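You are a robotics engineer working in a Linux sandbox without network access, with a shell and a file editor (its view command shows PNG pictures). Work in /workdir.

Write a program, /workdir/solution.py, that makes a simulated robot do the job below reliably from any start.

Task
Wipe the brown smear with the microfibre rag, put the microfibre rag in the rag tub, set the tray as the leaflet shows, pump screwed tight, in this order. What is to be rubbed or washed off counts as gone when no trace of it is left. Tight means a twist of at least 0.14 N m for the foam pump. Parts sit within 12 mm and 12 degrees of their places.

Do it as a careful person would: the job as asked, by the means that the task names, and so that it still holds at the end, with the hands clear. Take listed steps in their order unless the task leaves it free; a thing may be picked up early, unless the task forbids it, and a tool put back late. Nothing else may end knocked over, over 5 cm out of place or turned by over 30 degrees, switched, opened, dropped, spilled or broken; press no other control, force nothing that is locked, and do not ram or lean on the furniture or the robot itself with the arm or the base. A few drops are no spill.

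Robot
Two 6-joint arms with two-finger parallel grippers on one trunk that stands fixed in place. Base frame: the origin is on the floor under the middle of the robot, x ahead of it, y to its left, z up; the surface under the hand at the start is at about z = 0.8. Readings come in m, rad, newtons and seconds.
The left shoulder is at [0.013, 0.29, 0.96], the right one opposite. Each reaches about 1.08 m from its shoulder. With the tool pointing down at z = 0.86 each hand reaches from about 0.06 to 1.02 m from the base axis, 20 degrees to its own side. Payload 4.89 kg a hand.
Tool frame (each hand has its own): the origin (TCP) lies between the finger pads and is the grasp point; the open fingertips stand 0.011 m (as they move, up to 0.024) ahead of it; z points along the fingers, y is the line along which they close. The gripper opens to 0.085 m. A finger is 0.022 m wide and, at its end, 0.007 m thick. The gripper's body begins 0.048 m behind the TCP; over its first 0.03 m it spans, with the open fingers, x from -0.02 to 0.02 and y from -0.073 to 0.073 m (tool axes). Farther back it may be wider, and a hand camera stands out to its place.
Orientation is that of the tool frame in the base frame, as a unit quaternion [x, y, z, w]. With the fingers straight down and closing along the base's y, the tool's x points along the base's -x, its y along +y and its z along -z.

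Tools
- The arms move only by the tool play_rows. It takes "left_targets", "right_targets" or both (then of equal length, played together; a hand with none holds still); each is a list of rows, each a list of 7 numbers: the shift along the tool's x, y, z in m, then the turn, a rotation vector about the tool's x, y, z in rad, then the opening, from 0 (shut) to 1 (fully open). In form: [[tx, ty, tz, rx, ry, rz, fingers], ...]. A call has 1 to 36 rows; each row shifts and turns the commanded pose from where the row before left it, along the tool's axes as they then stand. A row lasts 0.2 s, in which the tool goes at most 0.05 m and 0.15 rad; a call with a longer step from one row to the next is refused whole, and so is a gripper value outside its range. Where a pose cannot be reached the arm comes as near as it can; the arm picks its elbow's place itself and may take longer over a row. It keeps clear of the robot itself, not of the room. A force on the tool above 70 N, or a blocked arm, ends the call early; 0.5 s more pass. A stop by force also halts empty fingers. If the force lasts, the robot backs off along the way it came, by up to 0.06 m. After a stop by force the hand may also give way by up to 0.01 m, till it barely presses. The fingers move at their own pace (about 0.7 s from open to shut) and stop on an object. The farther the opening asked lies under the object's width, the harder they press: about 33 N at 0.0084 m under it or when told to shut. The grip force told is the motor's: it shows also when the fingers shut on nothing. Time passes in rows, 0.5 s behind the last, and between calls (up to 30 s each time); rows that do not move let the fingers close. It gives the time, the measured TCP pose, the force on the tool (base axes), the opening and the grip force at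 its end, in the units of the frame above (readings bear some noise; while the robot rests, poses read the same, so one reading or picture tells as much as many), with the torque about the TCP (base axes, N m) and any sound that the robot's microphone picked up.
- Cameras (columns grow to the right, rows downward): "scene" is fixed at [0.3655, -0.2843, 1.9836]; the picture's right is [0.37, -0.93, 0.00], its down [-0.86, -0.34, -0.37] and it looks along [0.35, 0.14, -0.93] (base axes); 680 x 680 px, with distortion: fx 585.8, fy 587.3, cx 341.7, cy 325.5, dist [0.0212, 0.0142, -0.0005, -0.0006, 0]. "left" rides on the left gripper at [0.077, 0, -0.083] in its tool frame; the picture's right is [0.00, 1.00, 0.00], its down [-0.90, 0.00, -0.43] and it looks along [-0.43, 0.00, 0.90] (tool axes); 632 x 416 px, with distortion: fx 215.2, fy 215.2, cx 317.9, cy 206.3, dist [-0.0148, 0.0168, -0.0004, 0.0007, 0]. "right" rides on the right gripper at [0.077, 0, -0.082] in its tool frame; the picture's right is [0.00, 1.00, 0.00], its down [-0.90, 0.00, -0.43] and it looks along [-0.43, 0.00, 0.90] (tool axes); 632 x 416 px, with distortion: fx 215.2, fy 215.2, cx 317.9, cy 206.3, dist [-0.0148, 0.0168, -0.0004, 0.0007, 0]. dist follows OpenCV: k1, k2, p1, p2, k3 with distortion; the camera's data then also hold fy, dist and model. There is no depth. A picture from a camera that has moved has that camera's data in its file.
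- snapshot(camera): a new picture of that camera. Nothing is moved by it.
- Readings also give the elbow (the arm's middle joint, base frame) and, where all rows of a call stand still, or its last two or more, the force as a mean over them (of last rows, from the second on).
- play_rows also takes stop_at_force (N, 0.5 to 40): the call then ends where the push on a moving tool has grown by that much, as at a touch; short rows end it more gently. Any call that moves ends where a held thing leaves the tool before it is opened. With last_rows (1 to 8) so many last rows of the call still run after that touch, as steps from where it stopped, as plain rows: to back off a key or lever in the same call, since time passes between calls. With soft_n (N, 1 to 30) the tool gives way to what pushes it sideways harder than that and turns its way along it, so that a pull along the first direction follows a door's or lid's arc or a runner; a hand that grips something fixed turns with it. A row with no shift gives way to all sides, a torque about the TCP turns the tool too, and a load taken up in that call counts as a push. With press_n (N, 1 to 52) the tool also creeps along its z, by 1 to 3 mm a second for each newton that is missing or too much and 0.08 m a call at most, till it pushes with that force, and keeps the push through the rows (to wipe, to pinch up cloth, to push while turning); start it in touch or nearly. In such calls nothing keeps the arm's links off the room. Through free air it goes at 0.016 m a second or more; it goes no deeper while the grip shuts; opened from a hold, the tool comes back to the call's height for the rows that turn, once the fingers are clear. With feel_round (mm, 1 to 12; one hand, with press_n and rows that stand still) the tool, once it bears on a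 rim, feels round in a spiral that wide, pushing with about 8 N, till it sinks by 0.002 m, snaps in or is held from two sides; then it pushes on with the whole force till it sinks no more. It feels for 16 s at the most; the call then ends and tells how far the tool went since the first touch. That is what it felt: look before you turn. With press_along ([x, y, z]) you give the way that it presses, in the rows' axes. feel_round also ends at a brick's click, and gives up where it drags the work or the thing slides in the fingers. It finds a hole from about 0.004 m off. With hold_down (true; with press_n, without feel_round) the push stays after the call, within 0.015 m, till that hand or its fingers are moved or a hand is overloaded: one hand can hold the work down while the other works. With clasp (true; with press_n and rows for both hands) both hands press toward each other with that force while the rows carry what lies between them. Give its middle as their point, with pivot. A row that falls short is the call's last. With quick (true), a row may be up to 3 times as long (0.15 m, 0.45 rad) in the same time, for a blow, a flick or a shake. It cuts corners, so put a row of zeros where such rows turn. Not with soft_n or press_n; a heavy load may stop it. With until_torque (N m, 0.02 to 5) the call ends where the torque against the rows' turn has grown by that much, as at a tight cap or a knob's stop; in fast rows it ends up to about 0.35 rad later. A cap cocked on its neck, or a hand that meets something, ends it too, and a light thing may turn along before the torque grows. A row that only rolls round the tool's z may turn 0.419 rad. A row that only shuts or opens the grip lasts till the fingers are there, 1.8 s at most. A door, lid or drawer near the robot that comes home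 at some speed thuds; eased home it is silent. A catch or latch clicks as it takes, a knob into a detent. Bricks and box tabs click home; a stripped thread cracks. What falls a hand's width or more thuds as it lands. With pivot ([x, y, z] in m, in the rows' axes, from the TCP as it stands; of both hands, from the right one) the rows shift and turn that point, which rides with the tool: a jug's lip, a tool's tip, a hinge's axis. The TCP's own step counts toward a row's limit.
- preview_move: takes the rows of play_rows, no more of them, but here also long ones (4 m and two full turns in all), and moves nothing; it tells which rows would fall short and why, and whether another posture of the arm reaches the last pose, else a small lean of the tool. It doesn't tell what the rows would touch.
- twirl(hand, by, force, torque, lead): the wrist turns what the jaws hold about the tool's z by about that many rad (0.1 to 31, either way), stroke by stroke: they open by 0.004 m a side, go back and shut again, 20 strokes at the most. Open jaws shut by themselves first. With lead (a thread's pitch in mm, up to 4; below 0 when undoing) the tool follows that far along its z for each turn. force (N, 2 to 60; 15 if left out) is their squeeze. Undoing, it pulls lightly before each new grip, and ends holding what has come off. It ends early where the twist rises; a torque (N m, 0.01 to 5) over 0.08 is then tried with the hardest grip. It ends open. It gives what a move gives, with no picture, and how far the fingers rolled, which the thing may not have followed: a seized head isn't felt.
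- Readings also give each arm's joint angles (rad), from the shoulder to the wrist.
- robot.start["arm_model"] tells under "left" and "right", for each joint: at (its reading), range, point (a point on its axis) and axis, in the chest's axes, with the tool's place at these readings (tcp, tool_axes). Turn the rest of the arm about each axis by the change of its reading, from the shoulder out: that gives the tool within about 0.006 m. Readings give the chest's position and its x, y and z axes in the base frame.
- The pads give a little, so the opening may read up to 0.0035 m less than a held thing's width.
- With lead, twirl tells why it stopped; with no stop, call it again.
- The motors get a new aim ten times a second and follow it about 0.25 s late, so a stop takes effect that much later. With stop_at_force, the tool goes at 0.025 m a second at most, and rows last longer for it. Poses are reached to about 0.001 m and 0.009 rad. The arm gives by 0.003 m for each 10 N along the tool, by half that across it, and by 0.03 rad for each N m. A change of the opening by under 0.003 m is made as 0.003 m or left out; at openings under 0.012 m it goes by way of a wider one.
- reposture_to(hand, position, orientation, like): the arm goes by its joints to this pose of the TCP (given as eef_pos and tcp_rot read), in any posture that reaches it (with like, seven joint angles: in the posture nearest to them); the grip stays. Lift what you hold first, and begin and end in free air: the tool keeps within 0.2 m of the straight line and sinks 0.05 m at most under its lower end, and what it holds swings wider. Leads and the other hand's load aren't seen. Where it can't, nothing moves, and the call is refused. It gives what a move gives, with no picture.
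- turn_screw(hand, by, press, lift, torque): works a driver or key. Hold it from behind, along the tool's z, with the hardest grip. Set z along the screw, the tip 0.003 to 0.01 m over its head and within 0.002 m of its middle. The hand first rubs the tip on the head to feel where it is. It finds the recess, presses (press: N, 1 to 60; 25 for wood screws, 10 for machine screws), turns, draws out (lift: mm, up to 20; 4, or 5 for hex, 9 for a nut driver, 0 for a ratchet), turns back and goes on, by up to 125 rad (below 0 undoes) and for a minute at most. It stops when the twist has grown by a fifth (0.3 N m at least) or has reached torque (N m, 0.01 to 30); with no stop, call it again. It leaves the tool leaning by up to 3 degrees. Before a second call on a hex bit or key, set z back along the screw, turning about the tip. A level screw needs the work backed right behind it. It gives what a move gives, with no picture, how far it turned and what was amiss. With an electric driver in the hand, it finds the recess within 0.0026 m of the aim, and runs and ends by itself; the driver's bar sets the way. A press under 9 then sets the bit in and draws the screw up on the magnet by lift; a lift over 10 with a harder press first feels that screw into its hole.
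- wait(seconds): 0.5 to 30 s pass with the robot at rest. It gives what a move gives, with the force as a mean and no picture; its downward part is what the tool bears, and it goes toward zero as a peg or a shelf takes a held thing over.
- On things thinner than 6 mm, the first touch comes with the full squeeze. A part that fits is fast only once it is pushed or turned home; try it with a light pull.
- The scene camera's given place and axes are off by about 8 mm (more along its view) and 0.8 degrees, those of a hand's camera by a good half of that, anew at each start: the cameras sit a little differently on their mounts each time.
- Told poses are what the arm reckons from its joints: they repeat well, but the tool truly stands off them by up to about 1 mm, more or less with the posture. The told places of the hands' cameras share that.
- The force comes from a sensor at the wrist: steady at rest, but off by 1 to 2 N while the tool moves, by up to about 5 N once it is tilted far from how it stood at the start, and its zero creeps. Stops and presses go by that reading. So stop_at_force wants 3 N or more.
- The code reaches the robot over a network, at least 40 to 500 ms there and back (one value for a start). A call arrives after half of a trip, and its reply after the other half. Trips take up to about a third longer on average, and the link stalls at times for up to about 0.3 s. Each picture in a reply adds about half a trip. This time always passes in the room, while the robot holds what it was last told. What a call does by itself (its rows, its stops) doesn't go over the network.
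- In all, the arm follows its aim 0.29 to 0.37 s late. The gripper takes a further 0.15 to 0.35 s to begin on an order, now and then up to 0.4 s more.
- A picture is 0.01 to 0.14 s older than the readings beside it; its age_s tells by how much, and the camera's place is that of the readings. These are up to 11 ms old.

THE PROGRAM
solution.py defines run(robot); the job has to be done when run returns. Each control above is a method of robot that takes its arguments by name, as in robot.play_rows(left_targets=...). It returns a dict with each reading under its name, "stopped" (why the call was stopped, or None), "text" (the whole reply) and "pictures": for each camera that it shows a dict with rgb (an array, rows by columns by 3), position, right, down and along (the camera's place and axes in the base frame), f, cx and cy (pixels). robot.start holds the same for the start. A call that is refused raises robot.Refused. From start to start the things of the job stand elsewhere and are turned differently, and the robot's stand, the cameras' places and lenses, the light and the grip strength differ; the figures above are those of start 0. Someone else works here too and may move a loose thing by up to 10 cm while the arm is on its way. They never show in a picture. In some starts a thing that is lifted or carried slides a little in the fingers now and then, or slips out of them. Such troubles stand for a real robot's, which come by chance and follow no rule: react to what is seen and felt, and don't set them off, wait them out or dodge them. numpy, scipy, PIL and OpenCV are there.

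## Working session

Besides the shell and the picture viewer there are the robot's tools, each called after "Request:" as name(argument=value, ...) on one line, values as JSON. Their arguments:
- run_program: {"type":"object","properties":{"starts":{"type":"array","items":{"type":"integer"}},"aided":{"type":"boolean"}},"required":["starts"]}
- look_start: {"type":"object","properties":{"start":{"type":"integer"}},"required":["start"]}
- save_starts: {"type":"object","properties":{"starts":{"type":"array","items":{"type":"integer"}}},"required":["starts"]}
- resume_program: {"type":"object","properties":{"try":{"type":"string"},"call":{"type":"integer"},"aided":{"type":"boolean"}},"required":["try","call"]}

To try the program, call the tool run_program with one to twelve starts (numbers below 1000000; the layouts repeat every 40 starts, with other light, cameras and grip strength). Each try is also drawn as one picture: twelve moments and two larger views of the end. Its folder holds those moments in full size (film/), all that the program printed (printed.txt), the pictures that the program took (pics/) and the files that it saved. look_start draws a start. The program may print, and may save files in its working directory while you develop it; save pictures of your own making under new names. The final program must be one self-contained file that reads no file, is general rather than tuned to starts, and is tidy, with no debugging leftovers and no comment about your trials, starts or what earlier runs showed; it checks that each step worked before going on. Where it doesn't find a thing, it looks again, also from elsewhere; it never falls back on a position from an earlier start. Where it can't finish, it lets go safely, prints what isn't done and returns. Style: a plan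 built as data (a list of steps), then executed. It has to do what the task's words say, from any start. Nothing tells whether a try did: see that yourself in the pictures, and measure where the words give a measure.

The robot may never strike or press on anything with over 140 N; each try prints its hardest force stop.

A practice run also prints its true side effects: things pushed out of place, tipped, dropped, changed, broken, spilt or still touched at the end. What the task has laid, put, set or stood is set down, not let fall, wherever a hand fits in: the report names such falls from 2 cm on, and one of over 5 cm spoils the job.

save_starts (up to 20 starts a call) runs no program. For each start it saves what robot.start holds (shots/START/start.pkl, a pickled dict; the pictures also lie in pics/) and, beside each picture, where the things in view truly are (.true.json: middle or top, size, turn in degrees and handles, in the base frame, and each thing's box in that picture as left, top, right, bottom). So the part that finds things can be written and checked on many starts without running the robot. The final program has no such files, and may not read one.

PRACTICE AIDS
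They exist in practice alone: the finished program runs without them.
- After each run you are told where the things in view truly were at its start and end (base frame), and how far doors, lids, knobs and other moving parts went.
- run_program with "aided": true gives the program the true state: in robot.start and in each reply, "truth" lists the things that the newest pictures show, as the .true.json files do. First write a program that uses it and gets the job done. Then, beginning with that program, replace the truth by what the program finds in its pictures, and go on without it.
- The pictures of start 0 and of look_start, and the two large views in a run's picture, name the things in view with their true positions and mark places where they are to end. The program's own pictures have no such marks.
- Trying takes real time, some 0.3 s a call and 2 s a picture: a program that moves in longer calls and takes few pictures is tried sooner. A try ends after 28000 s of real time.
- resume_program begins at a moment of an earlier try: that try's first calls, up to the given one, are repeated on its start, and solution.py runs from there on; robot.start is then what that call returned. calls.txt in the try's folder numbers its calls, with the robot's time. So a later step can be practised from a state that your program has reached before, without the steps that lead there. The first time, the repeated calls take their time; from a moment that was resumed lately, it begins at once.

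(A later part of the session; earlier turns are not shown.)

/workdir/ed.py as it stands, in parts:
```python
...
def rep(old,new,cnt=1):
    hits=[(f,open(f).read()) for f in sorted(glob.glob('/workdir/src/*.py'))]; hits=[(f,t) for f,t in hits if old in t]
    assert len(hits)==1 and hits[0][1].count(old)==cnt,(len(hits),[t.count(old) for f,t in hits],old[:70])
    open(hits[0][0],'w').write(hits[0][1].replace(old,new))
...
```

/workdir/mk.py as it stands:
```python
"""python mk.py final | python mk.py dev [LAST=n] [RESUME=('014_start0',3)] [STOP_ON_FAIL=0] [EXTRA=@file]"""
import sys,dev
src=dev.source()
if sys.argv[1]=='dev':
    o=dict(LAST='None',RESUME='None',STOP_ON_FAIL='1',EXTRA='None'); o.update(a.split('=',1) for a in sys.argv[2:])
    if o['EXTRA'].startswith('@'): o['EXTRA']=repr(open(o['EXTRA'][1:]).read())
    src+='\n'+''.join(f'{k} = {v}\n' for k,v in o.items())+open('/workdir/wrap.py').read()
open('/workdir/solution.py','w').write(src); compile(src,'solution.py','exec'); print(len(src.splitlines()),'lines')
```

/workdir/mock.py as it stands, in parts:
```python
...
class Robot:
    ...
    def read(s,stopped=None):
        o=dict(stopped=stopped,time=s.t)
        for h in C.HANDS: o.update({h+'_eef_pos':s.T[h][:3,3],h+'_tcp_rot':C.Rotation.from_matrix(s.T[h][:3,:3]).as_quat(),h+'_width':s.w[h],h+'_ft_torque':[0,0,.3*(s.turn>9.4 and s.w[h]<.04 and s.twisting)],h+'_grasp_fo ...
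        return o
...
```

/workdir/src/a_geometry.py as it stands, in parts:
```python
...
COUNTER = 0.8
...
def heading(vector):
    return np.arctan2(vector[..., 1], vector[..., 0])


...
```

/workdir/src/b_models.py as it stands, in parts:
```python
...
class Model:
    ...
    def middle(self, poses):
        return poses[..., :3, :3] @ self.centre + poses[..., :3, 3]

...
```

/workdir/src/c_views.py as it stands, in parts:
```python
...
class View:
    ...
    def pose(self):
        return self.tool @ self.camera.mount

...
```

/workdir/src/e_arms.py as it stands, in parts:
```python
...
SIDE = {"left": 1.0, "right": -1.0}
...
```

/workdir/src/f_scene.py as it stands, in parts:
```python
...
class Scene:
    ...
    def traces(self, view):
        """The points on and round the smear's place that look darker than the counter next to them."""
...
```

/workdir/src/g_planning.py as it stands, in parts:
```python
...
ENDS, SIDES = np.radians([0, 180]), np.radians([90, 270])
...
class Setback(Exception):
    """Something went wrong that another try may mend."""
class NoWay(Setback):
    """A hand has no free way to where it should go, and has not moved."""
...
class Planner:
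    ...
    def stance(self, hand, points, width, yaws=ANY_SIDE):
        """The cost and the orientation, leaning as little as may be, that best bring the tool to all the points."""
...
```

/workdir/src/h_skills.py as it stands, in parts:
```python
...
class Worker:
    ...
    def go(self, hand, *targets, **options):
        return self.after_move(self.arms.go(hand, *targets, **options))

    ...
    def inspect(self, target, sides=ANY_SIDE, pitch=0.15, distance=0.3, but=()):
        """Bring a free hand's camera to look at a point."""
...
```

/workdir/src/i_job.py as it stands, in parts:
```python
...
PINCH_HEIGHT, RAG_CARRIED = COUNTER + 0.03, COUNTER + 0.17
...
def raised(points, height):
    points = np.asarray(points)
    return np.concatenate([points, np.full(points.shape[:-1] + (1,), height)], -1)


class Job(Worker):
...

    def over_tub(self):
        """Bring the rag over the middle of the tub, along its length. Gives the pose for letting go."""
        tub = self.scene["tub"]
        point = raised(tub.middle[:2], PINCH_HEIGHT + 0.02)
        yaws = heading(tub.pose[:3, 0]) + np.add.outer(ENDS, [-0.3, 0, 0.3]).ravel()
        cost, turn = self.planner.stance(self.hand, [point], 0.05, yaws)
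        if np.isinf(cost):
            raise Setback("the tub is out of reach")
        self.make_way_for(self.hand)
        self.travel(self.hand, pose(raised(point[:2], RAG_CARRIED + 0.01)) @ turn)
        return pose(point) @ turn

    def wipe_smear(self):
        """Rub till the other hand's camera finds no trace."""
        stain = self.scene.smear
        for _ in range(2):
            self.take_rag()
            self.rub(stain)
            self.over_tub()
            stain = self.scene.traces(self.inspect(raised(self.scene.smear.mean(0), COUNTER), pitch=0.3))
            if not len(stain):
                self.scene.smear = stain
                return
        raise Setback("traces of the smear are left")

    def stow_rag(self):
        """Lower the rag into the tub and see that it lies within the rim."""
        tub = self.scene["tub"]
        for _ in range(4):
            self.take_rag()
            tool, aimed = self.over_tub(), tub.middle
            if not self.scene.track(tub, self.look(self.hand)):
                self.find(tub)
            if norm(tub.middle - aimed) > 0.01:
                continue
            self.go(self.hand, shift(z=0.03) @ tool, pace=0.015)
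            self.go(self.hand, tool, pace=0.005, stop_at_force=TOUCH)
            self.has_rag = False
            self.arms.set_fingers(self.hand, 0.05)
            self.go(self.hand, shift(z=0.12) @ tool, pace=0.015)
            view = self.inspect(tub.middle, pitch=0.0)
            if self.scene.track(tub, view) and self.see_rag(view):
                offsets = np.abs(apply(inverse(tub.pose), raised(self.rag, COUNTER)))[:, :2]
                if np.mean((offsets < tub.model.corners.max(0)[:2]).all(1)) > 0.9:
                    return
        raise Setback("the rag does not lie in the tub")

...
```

```bash
cd /workdir && cat lg.py | head -90; sed -n 68,90p runs/026_start1028/calls.txt | cut -c1-200
```

```text
"""log tools: R=Run('015_start0'); R.view(n); R.scene(state); R.report(); R.show([...])"""
import dev,pickle,sys,glob,os,cv2,numpy as np,types
from util import grid,save
C=dev.core()
def rgb(v): return np.clip(v.colour**.7*170,0,255).astype(np.uint8)
class Run:
    def __init__(s,name):
        s.name=name; s.d=pickle.load(open(f'/workdir/runs/{name}/log.pkl','rb')); s.log={l['n']:l for l in s.d['log']}; s.ev=s.d['ev']; s.cams={}
    def reply(s,n):
        o={}
        for k in sorted(s.log):
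            if k<=n: o.update(s.log[k]['reply'])
        return o
    def pic(s,n):
        l=s.log[n]; h=l['kw']['camera']; ns=[k for k in sorted(s.log) if s.log[k]['name']=='snapshot']
        if n<min(e['n'] for e in s.ev): return Run(s.d['resume'][0]).pic(n)
        f=sorted(glob.glob(f'/workdir/runs/{s.name}/pics/*.png'),key=lambda f:int(os.path.basename(f).split('_')[0]))[ns.index(n)-len(ns)]; assert h in f
        return h,dict(l['cam'][h],rgb=cv2.imread(f)[...,::-1].copy())
    def view(s,n):
        h,p=s.pic(n); r=types.SimpleNamespace(start=s.reply(n),snapshot=lambda camera:dict(pictures={camera:p})); A=C.Arms(r)
        c=A.cameras[h]=s.cams.get(h) or C.Camera(p,A.tool(h)); s.cams[h]=c; vars(c).update(s.d['end']['cams'][h]); v=A.view(h); v.n=n; v.hand=h; return v
    def scene(s,st):
        sc=C.Scene(C.KINDS)
        for k,d in st['things'].items():
            t=sc[k]; t.pose,t.lost,t.votes,t.riders=d['pose'],d['lost'],d['votes'],[sc[r] for r in d['riders']]
        sc.low,sc.high,sc.smear=st['low'],st['high'],st['smear']; return sc
    def state(s,n):
        """beliefs after all that followed call n"""
        e=[e for e in s.ev if e['n']>n]; return e[0]['state'] if e else s.d['end']
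    def at(s,n): return [e for e in s.ev if e['n']==n and e['what']=='view'][0]['state']
    def truth(s,n,kind,near):
        ts=[dev.true_pose(C,t) for t in s.reply(n).get('truth') or [] if dev.KIND.get(t['name'])==kind]
        m=C.MODELS[kind]; return min(ts,key=lambda T:C.norm(m.middle(T)-m.middle(near))) if ts else None
    def err(s,n,name,W):
        k=C.KINDS[name]; m=C.MODELS[k]; T=s.truth(n,k,W)
        if T is None: return '?'
        d=(m.middle(W)-m.middle(T))*1000; return f"{d[0]:.1f},{d[1]:.1f},{d[2]:.1f} {np.degrees(m.error(W,T)[1]):.0f}d"+(f" lean{np.degrees(C.lean(W)):.0f}/{np.degrees(C.lean(T)):.0f}" if max(C.lean(W),C.lean(T))>.02 else '')
    def report(s,a=24,b=9999,only=None):
        for e in s.ev:
            if a<=e['n']<=b and e['what']!='view' and (not only or any(o in e['thing'] for o in only)):
                W0=e['state']['things'][e['thing']]['pose']; W=e['after']
                print(e['n'],e['what'][-4:],e['thing'][:9],'|',s.err(e['n'],e['thing'],W0) if W0 is not None else '','->',s.err(e['n'],e['thing'],W) if W is not None else None,'' if e['out'] or e['what']=='track_in_hand' else 'LOST')
    def draw(s,n,cls=False,before=False,k=1,names=None,crop=(0,340,66,566)):
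        v=s.view(n); sc=s.scene(s.at(n) if before else s.state(n)); im=cv2.resize(dev.classmap(v) if cls else rgb(v),None,fx=k,fy=k,interpolation=cv2.INTER_CUBIC)
        for t in sc.known():
            if names is not None and t.name not in names or ((t.middle-v.eye)@v.pose[:3,2]<.03): continue
            for part,pts,_ in C.outline(v,t.model,t.pose):
                for a in (v.project(C.apply(t.pose,pts))+.5)*k-.5:
                    if 0<=a[0]<im.shape[1] and 0<=a[1]<im.shape[0]: im[int(a[1]+.5)-(k>1):int(a[1]+.5)+1,int(a[0]+.5)-(k>1):int(a[0]+.5)+1]=(255,0,255) if t.lost else (255,0,0)
        im=np.ascontiguousarray(im[int(crop[0]*k):int(crop[1]*k),int(crop[2]*k):int(crop[3]*k)]); cv2.putText(im,f'{s.name[9:]}:{n}',(4,16),0,.55,(255,255,0),2); return im
    def calls(s,a,b):
        for n in range(a,b+1):
            if n not in s.log: continue
            l=s.log[n]; r=l['reply']; kw=l['kw']; h=kw.get('camera') or ('left' if 'left_targets' in kw else 'right')
            if l['name']=='snapshot': print(n,'snap',h); continue
            print(n,h[0],len(kw[h+'_targets']),'op%.4f'%(kw[h+'_targets'][-1][6]*.085),*[k[:7] for k in kw if 'targets' not in k],r[h+'_eef_pos'],'w',r[h+'_width'],'g',r[h+'_grasp_force'],'F',r[h+'_contact_force'],(r['stopped'] or '')[:70])
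68 161.9 s play_rows
69 162.1 s snapshot
70 164.7 s play_rows
71 167.4 s play_rows
72 172.1 s play_rows
73 174.3 s play_rows
74 178.3 s play_rows
75 180.3 s play_rows
76 182.8 s play_rows
77 191.0 s play_rows
78 199.2 s play_rows
79 207.3 s play_rows
80 215.4 s play_rows
81 222.2 s play_rows
82 224.3 s play_rows
83 227.7 s play_rows
84 232.5 s play_rows
85 234.4 s play_rows
86 236.8 s play_rows
87 244.9 s play_rows
88 253.1 s play_rows
89 261.2 s play_rows
90 269.4 s play_rows
```

View /workdir/runs/026_start1028/film.png

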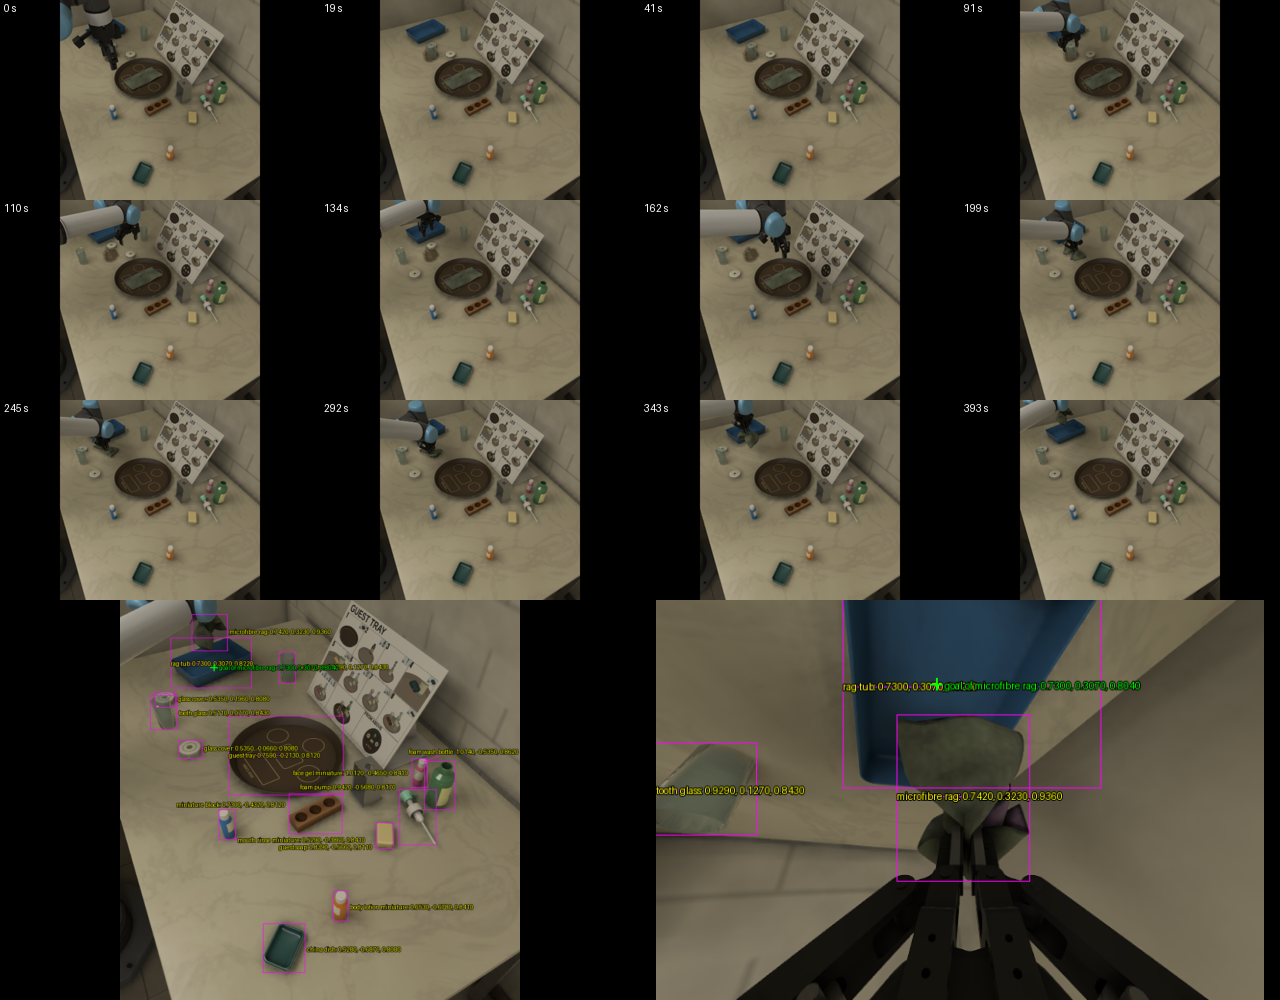

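```bash
cd /workdir && cat ed.py && python - <<'E'
from ed import *
rep('''    def over_tub(self):
        """Bring the rag over the middle of the tub, along its length. Gives the pose for letting go."""
        tub = self.scene["tub"]
        point = raised(tub.middle[:2], PINCH_HEIGHT + 0.02)
        yaws = heading(tub.pose[:3, 0]) + np.add.outer(ENDS, [-0.3, 0, 0.3]).ravel()
        cost, turn = self.planner.stance(self.hand, [point], 0.05, yaws)
        if np.isinf(cost):
            raise Setback("the tub is out of reach")
''','''    def hold_over(self, thing):
        """Bring the rag over the middle of the tub or the tray, along its length. Gives the pose for letting go."""
        point = raised(thing.middle[:2], PINCH_HEIGHT + 0.02)
        yaws = heading(thing.pose[:3, 0]) + np.add.outer(ENDS, [-0.3, 0, 0.3]).ravel()
        cost, turn = self.planner.stance(self.hand, [point], 0.05, yaws)
        if np.isinf(cost):
            raise NoWay(f"{thing} is out of reach")
''')
rep('''    def wipe_smear(self):
        """Rub till the other hand's camera finds no trace."""
''','''    def traces_left(self):
        """Hold the rag aside, on its own hand's side if that will do, and look for traces with the other hand."""
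        scene = self.scene
        for thing in sorted((scene["tub"], scene["tray"]), key=lambda thing: -SIDE[self.hand] * thing.middle[1]):
            with suppress(NoWay):
                self.hold_over(thing)
                return scene.traces(self.inspect(raised(scene.smear.mean(0), COUNTER), pitch=0.3))
        raise Setback("the smear's place cannot be seen")

    def wipe_smear(self):
        """Rub till no trace is to be seen."""
''')
rep('''            self.over_tub()
            stain = self.scene.traces(self.inspect(raised(self.scene.smear.mean(0), COUNTER), pitch=0.3))
''','''            stain = self.traces_left()
''')
rep("tool, aimed = self.over_tub(), tub.middle","tool, aimed = self.hold_over(tub), tub.middle")
E
grep -n "over_tub" -r src *.py | grep -v solution; cat mock.py | head -120
```

```text
import glob
def rep(old,new,cnt=1):
    hits=[(f,open(f).read()) for f in sorted(glob.glob('/workdir/src/*.py'))]; hits=[(f,t) for f,t in hits if old in t]
    assert len(hits)==1 and hits[0][1].count(old)==cnt,(len(hits),[t.count(old) for f,t in hits],old[:70])
    open(hits[0][0],'w').write(hits[0][1].replace(old,new))
def fn(name,new,cls=True):
    """replace the whole def (method if cls) by new text"""
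    import re
    ind='    ' if cls else ''
    hits=[(f,open(f).read()) for f in sorted(glob.glob('/workdir/src/*.py'))]; hits=[(f,t) for f,t in hits if f'\n{ind}def {name}(' in t]
    assert len(hits)==1 and hits[0][1].count(f'\n{ind}def {name}(')==1,(name,len(hits)); f,t=hits[0]
    a=t.index(f'\n{ind}def {name}(')+1; m=re.search(r'\n+(?= {0,%d}\S)'%len(ind),t[a:]); b=a+m.start() if m else len(t.rstrip('\n'))
    open(f,'w').write(t[:a]+new.strip('\n')+t[b:] if new.strip() else t[:a].rstrip('\n')+t[b:])
mock.py:70:    ot=j.over_tub
mock.py:72:    j.over_tub=ot2
"""kinematic dry run of the plan on true layouts: python mock.py 'range(40)' [v]"""
import dev,truth,pickle,sys,time,numpy as np,builtins,traceback
C=dev.core(); FIX=pickle.load(open('fixed.pkl','rb')); V=len(sys.argv)>2
BEL=pickle.load(open('beliefs.pkl','rb'))
class Robot:
    class Refused(Exception): pass
    def __init__(s):
        s.T={h:C.PARKED[h].copy() for h in C.HANDS}; s.w={h:.085 for h in C.HANDS}; s.t=0; s.turn=0; s.twisting=False; s.obj={h:0 for h in C.HANDS}; s.start=s.read(); s.minease=1
    def read(s,stopped=None):
        o=dict(stopped=stopped,time=s.t)
        for h in C.HANDS: o.update({h+'_eef_pos':s.T[h][:3,3],h+'_tcp_rot':C.Rotation.from_matrix(s.T[h][:3,:3]).as_quat(),h+'_width':s.w[h],h+'_ft_torque':[0,0,.3*(s.turn>9.4 and s.w[h]<.04 and s.twisting)],h+'_grasp_force':9})
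        return o
    def play_rows(s,**kw):
        h='left' if 'left_targets' in kw else 'right'; stopped=None; s.t+=.9
        assert 1<=len(kw[h+'_targets'])<=36
        for r in kw[h+'_targets']:
            assert C.norm(r[:3])<=.05 and C.norm(r[3:6])<=.15 and 0<=r[6]<=1,r
            s.T[h]=s.T[h]@C.pose(r[:3],r[3:6]); s.t+=.2; s.w[h]=max(r[6]*.085,s.obj[h] if r[6]*.085<s.obj[h] else 0)
            if r[6]*.085>s.obj[h]+.001 and s.w[h]>0 and s.closed.get(h): s.obj[h]=0; s.closed[h]=False; s.twisting=False
            if r[6]*.085<s.obj[h]: s.closed[h]=True
            s.minease=min(s.minease,C.Posture(h,s.T[h]).ease)
            if 'until_torque' in kw:
                s.turn+=r[5]; s.twisting=True
                if s.turn>9.4: stopped='torque'; break
        if 'stop_at_force' in kw and s.closed.get(h) and s.obj[h]!=.007: stopped='touch'
        return s.read(stopped)
class FV:
    def __init__(s,tool): s.tool=tool
def view(a,h): a.robot.t+=.5; return FV(a.tool(h))
C.Arms.view=view; C.Scene.review=lambda *a,**k:None; C.Scene.track=lambda s,t,v:True; C.Scene.track_in_hand=lambda *a:True
C.Scene.locate=lambda s,t,v,**k:setattr(t,'lost',False) or True; C.Scene.agreement=lambda *a:(1,1); C.Scene.traces=lambda s,v:np.zeros((0,2)); C.Worker.read_label=lambda s,t:None
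close=C.Worker.close_on
def close_on(s,h,t,tool,w,q): s.arms.robot.obj[h]=w; return close(s,h,t,tool,w,q)
C.Worker.close_on=close_on
take=C.Worker.take; NOTE=[]
def take2(s,t,tr):
    T=t.pose@tr.grasp; tl=np.degrees(C.lean(T@C.DOWN))
    if V or tr.cost>2.5 or (tr.goal.support is None and not len(s.scene.smear)): NOTE.append(f"{t.name[:9]}:{tr.hand[0]} c{tr.cost:.1f} t{tl:.0f}{'' if tr.goal.support else ' aside'}")
    take(s,t,tr)
    d=(s.arms.tool(tr.hand)-T)[:2,3]
    if t.kind=='bottle': NOTE.append(f'bottle@{tr.goal.places[0,0,3]:.2f}')
    if t.kind=='pump' and (tr.cost>2.5 or abs(d).max()>.01): NOTE.append(f'pump w{tr.width} c{tr.cost:.1f} t{tl:.0f} out{d.round(2)}')
C.Worker.take=take2
drag=C.Worker.drag
def drag2(s,t,w): NOTE.append(f'drag {t.name} {w[:2].round(2)}'); return drag(s,t,w)
C.Worker.drag=drag2
sf=C.Arms.set_fingers
def sf2(a,h,w,rows=1,**o):
    if w==0: a.robot.obj[h]=.007
    return sf(a,h,w,rows,**o)
C.Arms.set_fingers=sf2
C.print=lambda *a:NOTE.append(' '.join(map(str,a))) if not a[0].startswith(('done','the pump is tight')) else None
def make(s):
    r=Robot(); r.closed={}; j=C.Job(r); sc=j.scene; tt=dev.true_things(C,s); T=truth.things(s); sm=np.array(T['brown smear'][0]['centre'][:2])
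    for t in sc.things.values():
        m=[i for i,(k,W) in enumerate(tt) if k==t.kind]
        if m: t.move_to(tt.pop(m[0])[1])
    for t in sc.things.values():
        if t.pose is not None and t.kind!='pump': t.pose=t.model.grounded(t.pose,.8)
    sc['leaflet'].move_to(FIX[s]['leaflet'] if s in FIX else C.shift(*(sm+[.265,-.29]),.8)); sc['stand'].move_to(FIX[s]['stand'] if s in FIX else C.shift(*(sm+[.192,-.522]),.8))
    sc.low,sc.high=sm+[-.34,-.985],sm+[.503,.413]
    if s in BEL:
        for k in ('pump','stand','leaflet'): sc[k].move_to(BEL[s]['poses'][k])
    G=C.GRID.reshape(-1,2); full=G[np.max((G-sm)@(E:=C.ConvexHull(C.SMEAR_OUTLINE).equations)[:,:2].T+E[:,2],1)<0]
    def patch(views,paints,level,but,near=None):
        if 'smear' in paints: return full[sc.gaps(C.raised(full,.802)[:,None],0.)[:,3:].min(-1)>0]
        W=sc['tub'].pose if getattr(j,'stowed',0) else sc['tray'].pose
        return G[(np.abs(C.apply(C.inverse(W),C.raised(G,.8))[:,:2])<[.09,.05]).all(1)]
    sc.patch_of=patch; sc.smear=full; sc.locate_smear=lambda v:1; j.rag=patch(0,['rag'],0,0)
    ot=j.over_tub
    def ot2(): j.stowed=1; return ot()
    j.over_tub=ot2
    return j
if __name__=='__main__':
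  for s in eval(sys.argv[1]):
    NOTE.clear(); j=make(s); c0=time.process_time(); C.TRIES=1
    try:
        for st in C.PLAN[1:]:
            if not C.carry_out(j,st): break
    except Exception: NOTE.append(traceback.format_exc()[-600:])
    print(s,f'{j.arms.robot.t:.0f}s cpu {time.process_time()-c0:.0f} ease {j.arms.robot.minease:.1f}','; '.join(NOTE),flush=True)
```

```bash
cd /workdir && python - <<'E'
t=open('mock.py').read()
t=t.replace('''    ot=j.over_tub
    def ot2(): j.stowed=1; return ot()
    j.over_tub=ot2''','''    ot=j.hold_over
    def ot2(t): j.stowed=1; NOTE.append(j.hand[0]+'>'+t.name); return ot(t)
    j.hold_over=ot2''')
open('mock.py','w').write(t)
E
nproc; export OMP_NUM_THREADS=1; for r in 'range(0,10)' 'range(10,20)' 'range(20,30)' 'range(30,40)'; do timeout 550 python mock.py "$r" > "/tmp/m_$r.txt" & done; wait; cat /tmp/m_range* | cut -c1-230; python mk.py dev STOP_ON_FAIL=1
```

```text
2
0 626s cpu 17 ease 0.0 l>tub; l>tub; bottle@0.08
1 628s cpu 21 ease 0.4 l>tub; l>tub; bottle@0.08; pump:r c2.0 t2 aside
2 641s cpu 23 ease 0.0 l>tub; l>tub; bottle@0.08; pump:r c6.0 t16; pump w0.025 c6.0 t16 out[-0.  0.]
3 653s cpu 20 ease 0.0 drag tray [-0.01 -0.04]; drag tray [-0.01 -0.04]; l>tub; l>tub; drag tray [0.02 0.08]; bottle@0.08; pump:r c2.4 t7 aside
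4 619s cpu 20 ease 0.5 l>tub; l>tub; bottle@0.08
5 614s cpu 19 ease 0.5 l>tub; l>tub; bottle@0.08
6 701s cpu 21 ease -0.0 drag tub [0.   0.04]; l>tub; l>tub; drag tub [-0.   -0.04]; bottle@-0.04; bottle:l c2.5 t40; bottle@0.08
7 616s cpu 20 ease 0.4 l>tub; l>tub; bottle@0.08
8 619s cpu 19 ease -0.1 l>tub; l>tub; bottle@0.08
9 627s cpu 18 ease -0.1 l>tub; l>tub; bottle@0.08
10 633s cpu 18 ease -0.1 drag tub [-0.    0.04]; l>tub; l>tub; drag tub [ 0.   -0.04]; bottle@0.08
11 584s cpu 17 ease 0.0 l>tub; l>tub; bottle@0.08; pump:r c3.3 t15; pump w0.0366 c3.3 t15 out[ 0. -0.]
12 598s cpu 17 ease 0.0 l>tub; l>tub; bottle@0.08
13 614s cpu 18 ease 0.0 l>tub; l>tub; bottle@0.08; pump:r c2.8 t30; pump w0.0366 c2.8 t30 out[-0.04 -0.04]
14 630s cpu 19 ease 0.1 l>tub; l>tub; bottle@0.08; pump:r c3.1 t16; pump w0.0366 c3.1 t16 out[ 0. -0.]
15 605s cpu 21 ease 0.0 l>tub; l>tub; bottle@0.08; pump w0.0366 c2.2 t43 out[-0.05 -0.11]
16 609s cpu 18 ease -0.1 l>tub; l>tub; bottle@0.08
17 597s cpu 23 ease 0.6 l>tub; l>tub; bottle@0.08; pump:r c3.9 t26; pump w0.0366 c3.9 t26 out[-0.12 -0.  ]; dish:r c2.6 t50
18 640s cpu 24 ease 0.1 l>tub; l>tub; bottle@0.08; pump:r c2.5 t3 aside
19 598s cpu 19 ease -0.0 l>tub; l>tub; bottle@0.08; pump:r c3.3 t30; pump w0.0366 c3.3 t30 out[-0.  0.]
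20 613s cpu 17 ease 0.2 l>tub; l>tub; bottle@0.08; pump:r c2.5 t8; pump w0.0366 c2.5 t8 out[-0.  0.]
21 612s cpu 20 ease 0.3 drag tub [0.02 0.03]; l>tub; l>tub; drag tub [-0.02 -0.03]; bottle@0.08; pump:r c5.4 t12; pump w0.025 c5.4 t12 out[0. 0.]
22 610s cpu 28 ease 0.2 l>tub; l>tub; bottle@0.08; pump:r c5.3 t36; pump w0.0314 c5.3 t36 out[-0.09  0.08]
23 666s cpu 20 ease 0.1 l>tub; l>tub; bottle@0.08; orange mi:r c2.8 t50 aside
24 618s cpu 19 ease 0.1 l>tub; l>tub; bottle@0.08
25 640s cpu 22 ease -0.0 l>tub; l>tub; bottle:r c1.5 t30 aside; bottle@0.53; bottle@0.08
26 640s cpu 22 ease -0.0 l>tub; l>tub; bottle@0.04; pump:r c2.6 t33; pump w0.0366 c2.6 t33 out[0. 0.]; bottle@0.08
27 629s cpu 20 ease 0.2 l>tub; l>tub; bottle@0.08
28 673s cpu 25 ease -0.1 l>tub; l>tub; bottle:r c1.3 t20 aside; bottle@0.51; bottle@0.08; pump:r c3.8 t23; pump w0.0366 c3.8 t23 out[-0.  0.]
29 660s cpu 19 ease 0.2 drag tub [-0.    0.04]; drag tub [-0.    0.04]; l>tub; l>tub; drag tub [ 0.01 -0.08]; bottle@0.08
30 613s cpu 17 ease 0.6 l>tub; l>tub; bottle@0.08
31 629s cpu 18 ease 0.2 l>tub; l>tub; bottle@0.08; pump w0.0366 c2.5 t43 out[-0.06  0.1 ]
32 673s cpu 20 ease -0.1 l>tub; l>tub; bottle@0.04; pump:r c3.2 t36; pump w0.0366 c3.2 t36 out[-0.  0.]; bottle@0.08; soap:r c2.4 t10 aside
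33 650s cpu 17 ease 0.1 l>tub; l>tub; bottle@0.08
34 661s cpu 25 ease -0.1 l>tub; l>tub; bottle@0.08; pump:r c2.7 t22 aside; pump w0.0366 c2.7 t22 out[0. 0.]
35 635s cpu 20 ease -0.1 l>tub; l>tub; bottle@0.08; dish:r c1.4 t10 aside
36 587s cpu 20 ease 0.1 l>tub; l>tub; bottle@0.08; pump:r c2.5 t16; pump w0.0366 c2.5 t16 out[-0.  0.]
37 642s cpu 22 ease 0.4 l>tub; l>tub; bottle:r c1.6 t30 aside; bottle@0.46; bottle@0.08
38 618s cpu 18 ease 0.4 l>tub; l>tub; bottle@0.08
39 653s cpu 22 ease 0.1 l>tub; l>tub; bottle@0.08; pump:r c7.8 t33 aside; pump w0.0366 c7.8 t33 out[0. 0.]
2270 lines
```

Request:
run_program(starts=[1028,1009,1034,1035,1036,1037,1038,1039], aided=true)

```text
start 1028: the program ran to its end; ended at 837 s after 363 calls; force stops 0; side effects: none; picture: runs/027_start1028/film.png
truly, at the start (base frame, m): microfibre rag middle [0.755, -0.213, 0.807], its own corners [[0.648, -0.179, 0.805], [0.645, -0.192, 0.808], [0.84, -0.152, 0.807], [0.844, -0.15, 0.805]], 53% lying open; brown smear middle [0.678, 0.085, 0.8], turned -90.0 degrees; tub top [0.73, 0.307, 0.804], turned -76.0 degrees; guest tray middle [0.759, -0.213, 0.812], turned -88.0 degrees; foam wash bottle middle [1.014, -0.535, 0.862], turned 68.0 degrees; miniature block middle [0.73, -0.432, 0.812], turned -175.0 degrees; body lotion miniature middle [0.653, -0.678, 0.841], turned -149.0 degrees; mouth rinse miniature middle [0.529, -0.386, 0.841], turned 103.0 degrees; face gel miniature middle [1.012, -0.465, 0.841], turned -115.0 degrees; tooth glass middle [0.679, 0.045, 0.843], turned -43.0 degrees; glass cover middle [0.778, 0.007, 0.808], turned -114.0 degrees; tooth glass middle [0.929, 0.127, 0.843], turned 3.0 degrees; glass cover middle [0.708,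 0.149, 0.808], turned -127.0 degrees; china dish middle [0.528, -0.687, 0.808], turned 39.0 degrees; guest soap middle [0.839, -0.566, 0.811], turned -124.0 degrees; foam pump middle [0.942, -0.568, 0.817], turned 176.0 degrees
truly, at the end (base frame, m): microfibre rag middle [0.724, 0.31, 0.816], its own corners [[0.707, 0.35, 0.805], [0.696, 0.341, 0.805], [0.723, 0.374, 0.805], [0.732, 0.355, 0.808]], 31% lying open; tub top [0.73, 0.307, 0.804], turned -76.0 degrees; guest tray middle [0.759, -0.213, 0.812], turned -88.0 degrees; foam wash bottle middle [0.844, -0.208, 0.866], turned -89.0 degrees; miniature block middle [0.68, -0.217, 0.816], turned -88.0 degrees; body lotion miniature middle [0.679, -0.178, 0.85], turned -87.0 degrees; mouth rinse miniature middle [0.68, -0.218, 0.85], turned -87.0 degrees; face gel miniature middle [0.682, -0.257, 0.85], turned -85.0 degrees; tooth glass middle [0.773, -0.125, 0.847], turned -57.0 degrees; glass cover middle [0.78, -0.301, 0.884], turned -135.0 degrees; tooth glass middle [0.781, -0.301, 0.847], turned -27.0 degrees; glass cover middle [0.774, -0.124, 0.884], turned -145.0 degrees; china dish middle [0.758, -0.213, 0.812], turned 93.0 degrees; guest soap middle [0.758, -0.214, 0.819], turned -88.0 degrees; foam pump middle [0.837, -0.209, 0.904], turned -87.0 degrees

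start 1009: the program ran to its end; ended at 909 s after 370 calls; force stops 0; side effects: none; picture: runs/027_start1009/film.png
truly, at the start (base frame, m): microfibre rag middle [0.599, -0.103, 0.807], its own corners [[0.492, -0.069, 0.805], [0.49, -0.081, 0.808], [0.685, -0.042, 0.807], [0.689, -0.04, 0.805]], 53% lying open; brown smear middle [0.628, 0.185, 0.8], turned -90.0 degrees; tub top [0.694, 0.392, 0.804], turned -92.0 degrees; guest tray middle [0.603, -0.103, 0.812], turned -88.0 degrees; foam wash bottle middle [0.784, -0.415, 0.862], turned 164.0 degrees; miniature block middle [0.649, -0.377, 0.812], turned -105.0 degrees; body lotion miniature middle [0.44, -0.409, 0.841], turned -138.0 degrees; mouth rinse miniature middle [0.628, -0.613, 0.841], turned -161.0 degrees; face gel miniature middle [0.641, -0.495, 0.841], turned 157.0 degrees; tooth glass middle [0.753, 0.188, 0.843], turned -178.0 degrees; glass cover middle [0.879, 0.173, 0.808], turned -82.0 degrees; tooth glass middle [0.654, 0.215, 0.843], turned 166.0 degrees; glass cover middle [0.555, 0.146, 0.808], turned 98.0 degrees; china dish middle [0.512, -0.495, 0.808], turned -7.0 degrees; guest soap middle [0.986, -0.452, 0.811], turned 4.0 degrees; foam pump middle [0.523, -0.35, 0.811], turned -24.0 degrees
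truly, at the end (base frame, m): microfibre rag middle [0.694, 0.4, 0.817], its own corners [[0.693, 0.437, 0.805], [0.673, 0.438, 0.805], [0.769, 0.428, 0.805], [0.733, 0.427, 0.805]], 31% lying open; guest tray middle [0.604, -0.103, 0.812], turned -88.0 degrees; foam wash bottle middle [0.688, -0.099, 0.866], turned -89.0 degrees; miniature block middle [0.525, -0.105, 0.816], turned -88.0 degrees; body lotion miniature middle [0.524, -0.065, 0.85], turned -87.0 degrees; mouth rinse miniature middle [0.525, -0.105, 0.85], turned -89.0 degrees; face gel miniature middle [0.527, -0.145, 0.85], turned -88.0 degrees; tooth glass middle [0.625, -0.192, 0.847], turned 167.0 degrees; glass cover middle [0.619, -0.012, 0.884], turned -106.0 degrees; tooth glass middle [0.619, -0.013, 0.847], turned 152.0 degrees; glass cover middle [0.624, -0.192, 0.884], turned 81.0 degrees; china dish middle [0.604, -0.103, 0.812], turned 93.0 degrees; guest soap middle [0.606, -0.102, 0.819], turned -87.0 degrees; foam pump middle [0.68, -0.099, 0.904], turned -86.0 degrees

start 1034: the program ran to its end; ended at 833 s after 374 calls; force stops 0; side effects: none; picture: runs/027_start1034/film.png
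truly, at the start (base frame, m): microfibre rag middle [0.772, -0.12, 0.807], its own corners [[0.665, -0.085, 0.805], [0.662, -0.097, 0.808], [0.857, -0.059, 0.807], [0.862, -0.057, 0.805]], 53% lying open; brown smear middle [0.678, 0.185, 0.8], turned -90.0 degrees; tub top [0.702, 0.428, 0.804], turned -98.0 degrees; guest tray middle [0.776, -0.12, 0.812], turned -88.0 degrees; foam wash bottle middle [0.891, -0.467, 0.862], turned 91.0 degrees; miniature block middle [0.603, -0.377, 0.812], turned 52.0 degrees; body lotion miniature middle [0.713, -0.526, 0.841], turned -7.0 degrees; mouth rinse miniature middle [0.799, -0.337, 0.841], turned 156.0 degrees; face gel miniature middle [0.697, -0.341, 0.841], turned -124.0 degrees; tooth glass middle [0.899, 0.115, 0.843], turned 71.0 degrees; glass cover middle [0.802, 0.094, 0.808], turned 13.0 degrees; tooth glass middle [0.787, 0.268, 0.843], turned 15.0 degrees; glass cover middle [0.708, 0.115, 0.808], turned 29.0 degrees; china dish middle [0.583, -0.534, 0.808], turned -99.0 degrees; guest soap middle [0.838, -0.646, 0.811], turned 87.0 degrees; foam pump middle [0.996, -0.404, 0.811], turned 117.0 degrees
truly, at the end (base frame, m): microfibre rag middle [0.703, 0.428, 0.819], its own corners [[0.656, 0.441, 0.805], [0.645, 0.423, 0.808], [0.74, 0.49, 0.808], [0.74, 0.49, 0.805]], 27% lying open; tub top [0.702, 0.428, 0.804], turned -98.0 degrees; guest tray middle [0.775, -0.12, 0.812], turned -88.0 degrees; foam wash bottle middle [0.861, -0.117, 0.866], turned -90.0 degrees; miniature block middle [0.697, -0.122, 0.816], turned 92.0 degrees; body lotion miniature middle [0.696, -0.082, 0.85], turned -87.0 degrees; mouth rinse miniature middle [0.698, -0.121, 0.85], turned -87.0 degrees; face gel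 miniature middle [0.698, -0.162, 0.85], turned -87.0 degrees; tooth glass middle [0.79, -0.031, 0.847], turned 60.0 degrees; glass cover middle [0.797, -0.208, 0.884], turned 47.0 degrees; tooth glass middle [0.797, -0.207, 0.847], turned 6.0 degrees; glass cover middle [0.791, -0.031, 0.884], turned -7.0 degrees; china dish middle [0.776, -0.119, 0.812], turned -88.0 degrees; guest soap middle [0.775, -0.118, 0.819], turned 91.0 degrees; foam pump middle [0.853, -0.117, 0.904], turned -89.0 degrees

start 1035: the program ran to its end; ended at 833 s after 376 calls; force stops 0; side effects: none; picture: runs/027_start1035/film.png
truly, at the start (base frame, m): microfibre rag middle [0.688, -0.146, 0.807], its own corners [[0.583, -0.105, 0.805], [0.58, -0.117, 0.808], [0.777, -0.09, 0.807], [0.781, -0.088, 0.805]], 53% lying open; brown smear middle [0.678, 0.135, 0.8], turned -90.0 degrees; tub top [0.694, 0.323, 0.804], turned -54.0 degrees; guest tray middle [0.692, -0.146, 0.812], turned -91.0 degrees; foam wash bottle middle [0.982, -0.484, 0.862], turned -75.0 degrees; miniature block middle [0.663, -0.541, 0.812], turned 26.0 degrees; body lotion miniature middle [0.78, -0.58, 0.841], turned 118.0 degrees; mouth rinse miniature middle [0.464, -0.229, 0.841], turned 10.0 degrees; face gel miniature middle [0.616, -0.342, 0.841], turned 79.0 degrees; tooth glass middle [0.589, 0.107, 0.843], turned -42.0 degrees; glass cover middle [0.775, 0.096, 0.808], turned -103.0 degrees; tooth glass middle [0.974, 0.114, 0.843], turned -117.0 degrees; glass cover middle [0.865, 0.11, 0.808], turned -4.0 degrees; china dish middle [0.94, -0.649, 0.808], turned -17.0 degrees; guest soap middle [0.72, -0.404, 0.811], turned -166.0 degrees; foam pump middle [0.719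, -0.673, 0.811], turned 34.0 degrees
truly, at the end (base frame, m): microfibre rag middle [0.705, 0.316, 0.816], its own corners [[0.767, 0.313, 0.805], [0.766, 0.326, 0.807], [0.727, 0.265, 0.805], [0.73, 0.269, 0.805]], 32% lying open; tub top [0.694, 0.324, 0.804], turned -53.0 degrees; guest tray middle [0.692, -0.146, 0.812], turned -91.0 degrees; foam wash bottle middle [0.777, -0.148, 0.866], turned -92.0 degrees; miniature block middle [0.614, -0.143, 0.816], turned 88.0 degrees; body lotion miniature middle [0.616, -0.103, 0.85], turned -92.0 degrees; mouth rinse miniature middle [0.614, -0.142, 0.85], turned -90.0 degrees; face gel miniature middle [0.612, -0.183, 0.85], turned -88.0 degrees; tooth glass middle [0.711, -0.056, 0.847], turned -64.0 degrees; glass cover middle [0.708, -0.235, 0.884], turned -125.0 degrees; tooth glass middle [0.708, -0.235, 0.847], turned -135.0 degrees; glass cover middle [0.71, -0.056, 0.884], turned -17.0 degrees; china dish middle [0.691, -0.146, 0.812], turned 89.0 degrees; guest soap middle [0.691, -0.147, 0.819], turned -91.0 degrees; foam pump middle [0.77, -0.147, 0.904], turned -92.0 degrees

start 1036: the program ran to its end; ended at 685 s after 334 calls; force stops 0; side effects: none; picture: runs/027_start1036/film.png
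truly, at the start (base frame, m): microfibre rag middle [0.705, -0.001, 0.807], its own corners [[0.598, 0.031, 0.805], [0.595, 0.019, 0.808], [0.79, 0.062, 0.807], [0.794, 0.064, 0.805]], 54% lying open; brown smear middle [0.628, 0.285, 0.8], turned -90.0 degrees; tub top [0.846, 0.475, 0.804], turned -94.0 degrees; guest tray middle [0.709, -0.001, 0.812], turned -87.0 degrees; foam wash bottle middle [0.84, -0.437, 0.862], turned -60.0 degrees; miniature block middle [0.479, -0.413, 0.812], turned -45.0 degrees; body lotion miniature middle [0.548, -0.289, 0.841], turned 162.0 degrees; mouth rinse miniature middle [0.793, -0.316, 0.841], turned -41.0 degrees; face gel miniature middle [0.647, -0.386, 0.841], turned -117.0 degrees; tooth glass middle [0.818, 0.326, 0.843], turned -61.0 degrees; glass cover middle [0.929, 0.28, 0.808], turned -113.0 degrees; tooth glass middle [0.663, 0.218, 0.843], turned -30.0 degrees; glass cover middle [0.571, 0.224, 0.808], turned -169.0 degrees; china dish middle [0.541, -0.541, 0.808], turned 114.0 degrees; guest soap middle [0.638, -0.234, 0.811], turned 33.0 degrees; foam pump middle [0.94, -0.299, 0.811], turned 51.0 degrees
truly, at the end (base frame, m): microfibre rag middle [0.844, 0.479, 0.815], its own corners [[0.812, 0.523, 0.805], [0.804, 0.507, 0.805], [0.9, 0.537, 0.806], [0.894, 0.538, 0.805]], 34% lying open; tub top [0.846, 0.475, 0.804], turned -94.0 degrees; guest tray middle [0.709, -0.001, 0.812], turned -87.0 degrees; foam wash bottle middle [0.794, 0.002, 0.866], turned -87.0 degrees; miniature block middle [0.631, -0.006, 0.816], turned -87.0 degrees; body lotion miniature middle [0.63, 0.033, 0.85], turned -87.0 degrees; mouth rinse miniature middle [0.632, -0.007, 0.85], turned -88.0 degrees; face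 gel miniature middle [0.633, -0.047, 0.85], turned -89.0 degrees; tooth glass middle [0.732, -0.089, 0.847], turned -96.0 degrees; glass cover middle [0.732, -0.089, 0.884], turned -140.0 degrees; tooth glass middle [0.722, 0.088, 0.847], turned -33.0 degrees; glass cover middle [0.722, 0.089, 0.884], turned 179.0 degrees; china dish middle [0.709, -0.002, 0.812], turned 93.0 degrees; guest soap middle [0.709, -0.002, 0.819], turned 93.0 degrees; foam pump middle [0.786, 0.002, 0.904], turned -90.0 degrees

start 1037: the program ran to its end; ended at 702 s after 336 calls; force stops 0; side effects: none; picture: runs/027_start1037/film.png
truly, at the start (base frame, m): microfibre rag middle [0.708, -0.166, 0.807], its own corners [[0.599, -0.138, 0.805], [0.597, -0.151, 0.808], [0.79, -0.1, 0.807], [0.794, -0.098, 0.805]], 54% lying open; brown smear middle [0.678, 0.135, 0.8], turned -90.0 degrees; tub top [0.816, 0.367, 0.804], turned -86.0 degrees; guest tray middle [0.712, -0.166, 0.812], turned -85.0 degrees; foam wash bottle middle [1.004, -0.408, 0.862], turned 143.0 degrees; miniature block middle [0.45, -0.341, 0.812], turned -179.0 degrees; body lotion miniature middle [0.811, -0.426, 0.841], turned -96.0 degrees; mouth rinse miniature middle [0.883, -0.642, 0.841], turned 17.0 degrees; face gel miniature middle [0.824, -0.507, 0.841], turned 8.0 degrees; tooth glass middle [0.983, 0.203, 0.843], turned -132.0 degrees; glass cover middle [0.84, 0.102, 0.808], turned -161.0 degrees; tooth glass middle [0.61, 0.056, 0.843], turned 166.0 degrees; glass cover middle [0.707, 0.179, 0.808], turned 13.0 degrees; china dish middle [0.591, -0.603, 0.808], turned -69.0 degrees; guest soap middle [0.936, -0.517, 0.811], turned -47.0 degrees; foam pump middle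 [0.761, -0.667, 0.811], turned -84.0 degrees
truly, at the end (base frame, m): microfibre rag middle [0.819, 0.377, 0.818], its own corners [[0.785, 0.426, 0.805], [0.752, 0.42, 0.805], [0.857, 0.436, 0.805], [0.845, 0.427, 0.807]], 32% lying open; tub top [0.816, 0.367, 0.804], turned -86.0 degrees; guest tray middle [0.712, -0.166, 0.812], turned -85.0 degrees; foam wash bottle middle [0.794, -0.158, 0.866], turned -84.0 degrees; miniature block middle [0.634, -0.174, 0.816], turned -85.0 degrees; body lotion miniature middle [0.63, -0.134, 0.85], turned -81.0 degrees; mouth rinse miniature middle [0.634, -0.175, 0.85], turned -83.0 degrees; face gel miniature middle [0.638, -0.213, 0.85], turned -84.0 degrees; tooth glass middle [0.739, -0.253, 0.847], turned -155.0 degrees; glass cover middle [0.738, -0.253, 0.884], turned 174.0 degrees; tooth glass middle [0.722, -0.076, 0.847], turned -174.0 degrees; glass cover middle [0.721, -0.076, 0.884], turned 13.0 degrees; china dish middle [0.711, -0.166, 0.812], turned -85.0 degrees; guest soap middle [0.711, -0.166, 0.819], turned -85.0 degrees; foam pump middle [0.786, -0.158, 0.904], turned -88.0 degrees

start 1038: the program ran to its end; ended at 722 s after 339 calls; force stops 0; side effects: none; picture: runs/027_start1038/film.png
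truly, at the start (base frame, m): microfibre rag middle [0.686, -0.151, 0.807], its own corners [[0.591, -0.091, 0.805], [0.585, -0.102, 0.808], [0.784, -0.113, 0.807], [0.789, -0.112, 0.805]], 53% lying open; brown smear middle [0.678, 0.135, 0.8], turned -90.0 degrees; tub top [0.701, 0.383, 0.804], turned -97.0 degrees; guest tray middle [0.69, -0.152, 0.812], turned -102.0 degrees; foam wash bottle middle [1.064, -0.579, 0.862], turned 122.0 degrees; miniature block middle [0.606, -0.393, 0.812], turned -158.0 degrees; body lotion miniature middle [0.739, -0.562, 0.841], turned -60.0 degrees; mouth rinse miniature middle [0.638, -0.626, 0.841], turned 135.0 degrees; face gel miniature middle [0.801, -0.519, 0.841], turned 78.0 degrees; tooth glass middle [0.655, 0.114, 0.843], turned -77.0 degrees; glass cover middle [0.963, 0.238, 0.808], turned 165.0 degrees; tooth glass middle [0.739, 0.127, 0.843], turned -171.0 degrees; glass cover middle [0.823, 0.094, 0.808], turned -68.0 degrees; china dish middle [0.777, -0.423, 0.808], turned 149.0 degrees; guest soap middle [0.659, -0.504, 0.811], turned 38.0 degrees; foam pump middle [0.833, -0.656, 0.811], turned -63.0 degrees
truly, at the end (base frame, m): microfibre rag middle [0.697, 0.399, 0.815], its own corners [[0.692, 0.433, 0.805], [0.665, 0.441, 0.805], [0.744, 0.445, 0.808], [0.744, 0.445, 0.805]], 34% lying open; tub top [0.701, 0.383, 0.804], turned -97.0 degrees; guest tray middle [0.69, -0.152, 0.812], turned -102.0 degrees; foam wash bottle middle [0.774, -0.171, 0.866], turned -102.0 degrees; miniature block middle [0.613, -0.136, 0.816], turned -102.0 degrees; body lotion miniature middle [0.621, -0.097, 0.85], turned -101.0 degrees; mouth rinse miniature middle [0.613, -0.136, 0.85], turned -102.0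 degrees; face gel miniature middle [0.605, -0.174, 0.85], turned -101.0 degrees; tooth glass middle [0.727, -0.068, 0.847], turned -77.0 degrees; glass cover middle [0.727, -0.069, 0.884], turned 148.0 degrees; tooth glass middle [0.688, -0.242, 0.847], turned 175.0 degrees; glass cover middle [0.688, -0.243, 0.884], turned -97.0 degrees; china dish middle [0.69, -0.152, 0.812], turned 78.0 degrees; guest soap middle [0.69, -0.152, 0.819], turned 77.0 degrees; foam pump middle [0.766, -0.169, 0.904], turned -104.0 degrees

start 1039: the program ran to its end; ended at 744 s after 349 calls; force stops 0; side effects: none; picture: runs/027_start1039/film.png
truly, at the start (base frame, m): microfibre rag middle [0.721, -0.097, 0.807], its own corners [[0.616, -0.056, 0.805], [0.613, -0.069, 0.808], [0.81, -0.04, 0.807], [0.814, -0.039, 0.805]], 53% lying open; brown smear middle [0.678, 0.185, 0.8], turned -90.0 degrees; tub top [0.877, 0.381, 0.804], turned -86.0 degrees; guest tray middle [0.725, -0.097, 0.812], turned -91.0 degrees; foam wash bottle middle [0.824, -0.463, 0.862], turned 101.0 degrees; miniature block middle [0.694, -0.325, 0.812], turned -143.0 degrees; body lotion miniature middle [0.805, -0.632, 0.841], turned 148.0 degrees; mouth rinse miniature middle [0.988, -0.405, 0.841], turned -24.0 degrees; face gel miniature middle [0.501, -0.337, 0.841], turned -30.0 degrees; tooth glass middle [0.887, 0.232, 0.843], turned 173.0 degrees; glass cover middle [0.622, 0.142, 0.808], turned -108.0 degrees; tooth glass middle [0.82, 0.109, 0.843], turned 174.0 degrees; glass cover middle [0.77, 0.226, 0.808], turned -104.0 degrees; china dish middle [0.71, -0.443, 0.808], turned -97.0 degrees; guest soap middle [0.989, -0.537, 0.811], turned -163.0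 degrees; foam pump middle [0.724, -0.349, 0.826], turned 125.0 degrees
truly, at the end (base frame, m): microfibre rag middle [0.877, 0.393, 0.817], its own corners [[0.831, 0.431, 0.805], [0.823, 0.42, 0.808], [0.879, 0.447, 0.805], [0.877, 0.429, 0.806]], 30% lying open; tub top [0.877, 0.381, 0.804], turned -86.0 degrees; guest tray middle [0.725, -0.097, 0.812], turned -91.0 degrees; foam wash bottle middle [0.811, -0.098, 0.866], turned -90.0 degrees; miniature block middle [0.646, -0.096, 0.816], turned -91.0 degrees; body lotion miniature middle [0.647, -0.055, 0.85], turned -90.0 degrees; mouth rinse miniature middle [0.647, -0.095, 0.85], turned -91.0 degrees; face gel miniature middle [0.645, -0.136, 0.85], turned -90.0 degrees; tooth glass middle [0.745, -0.008, 0.847], turned 152.0 degrees; glass cover middle [0.746, -0.008, 0.884], turned -116.0 degrees; tooth glass middle [0.74, -0.186, 0.847], turned 158.0 degrees; glass cover middle [0.74, -0.186, 0.884], turned -106.0 degrees; china dish middle [0.725, -0.097, 0.812], turned -91.0 degrees; guest soap middle [0.725, -0.097, 0.819], turned -90.0 degrees; foam pump middle [0.803, -0.097, 0.904], turned -91.0 degrees
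```

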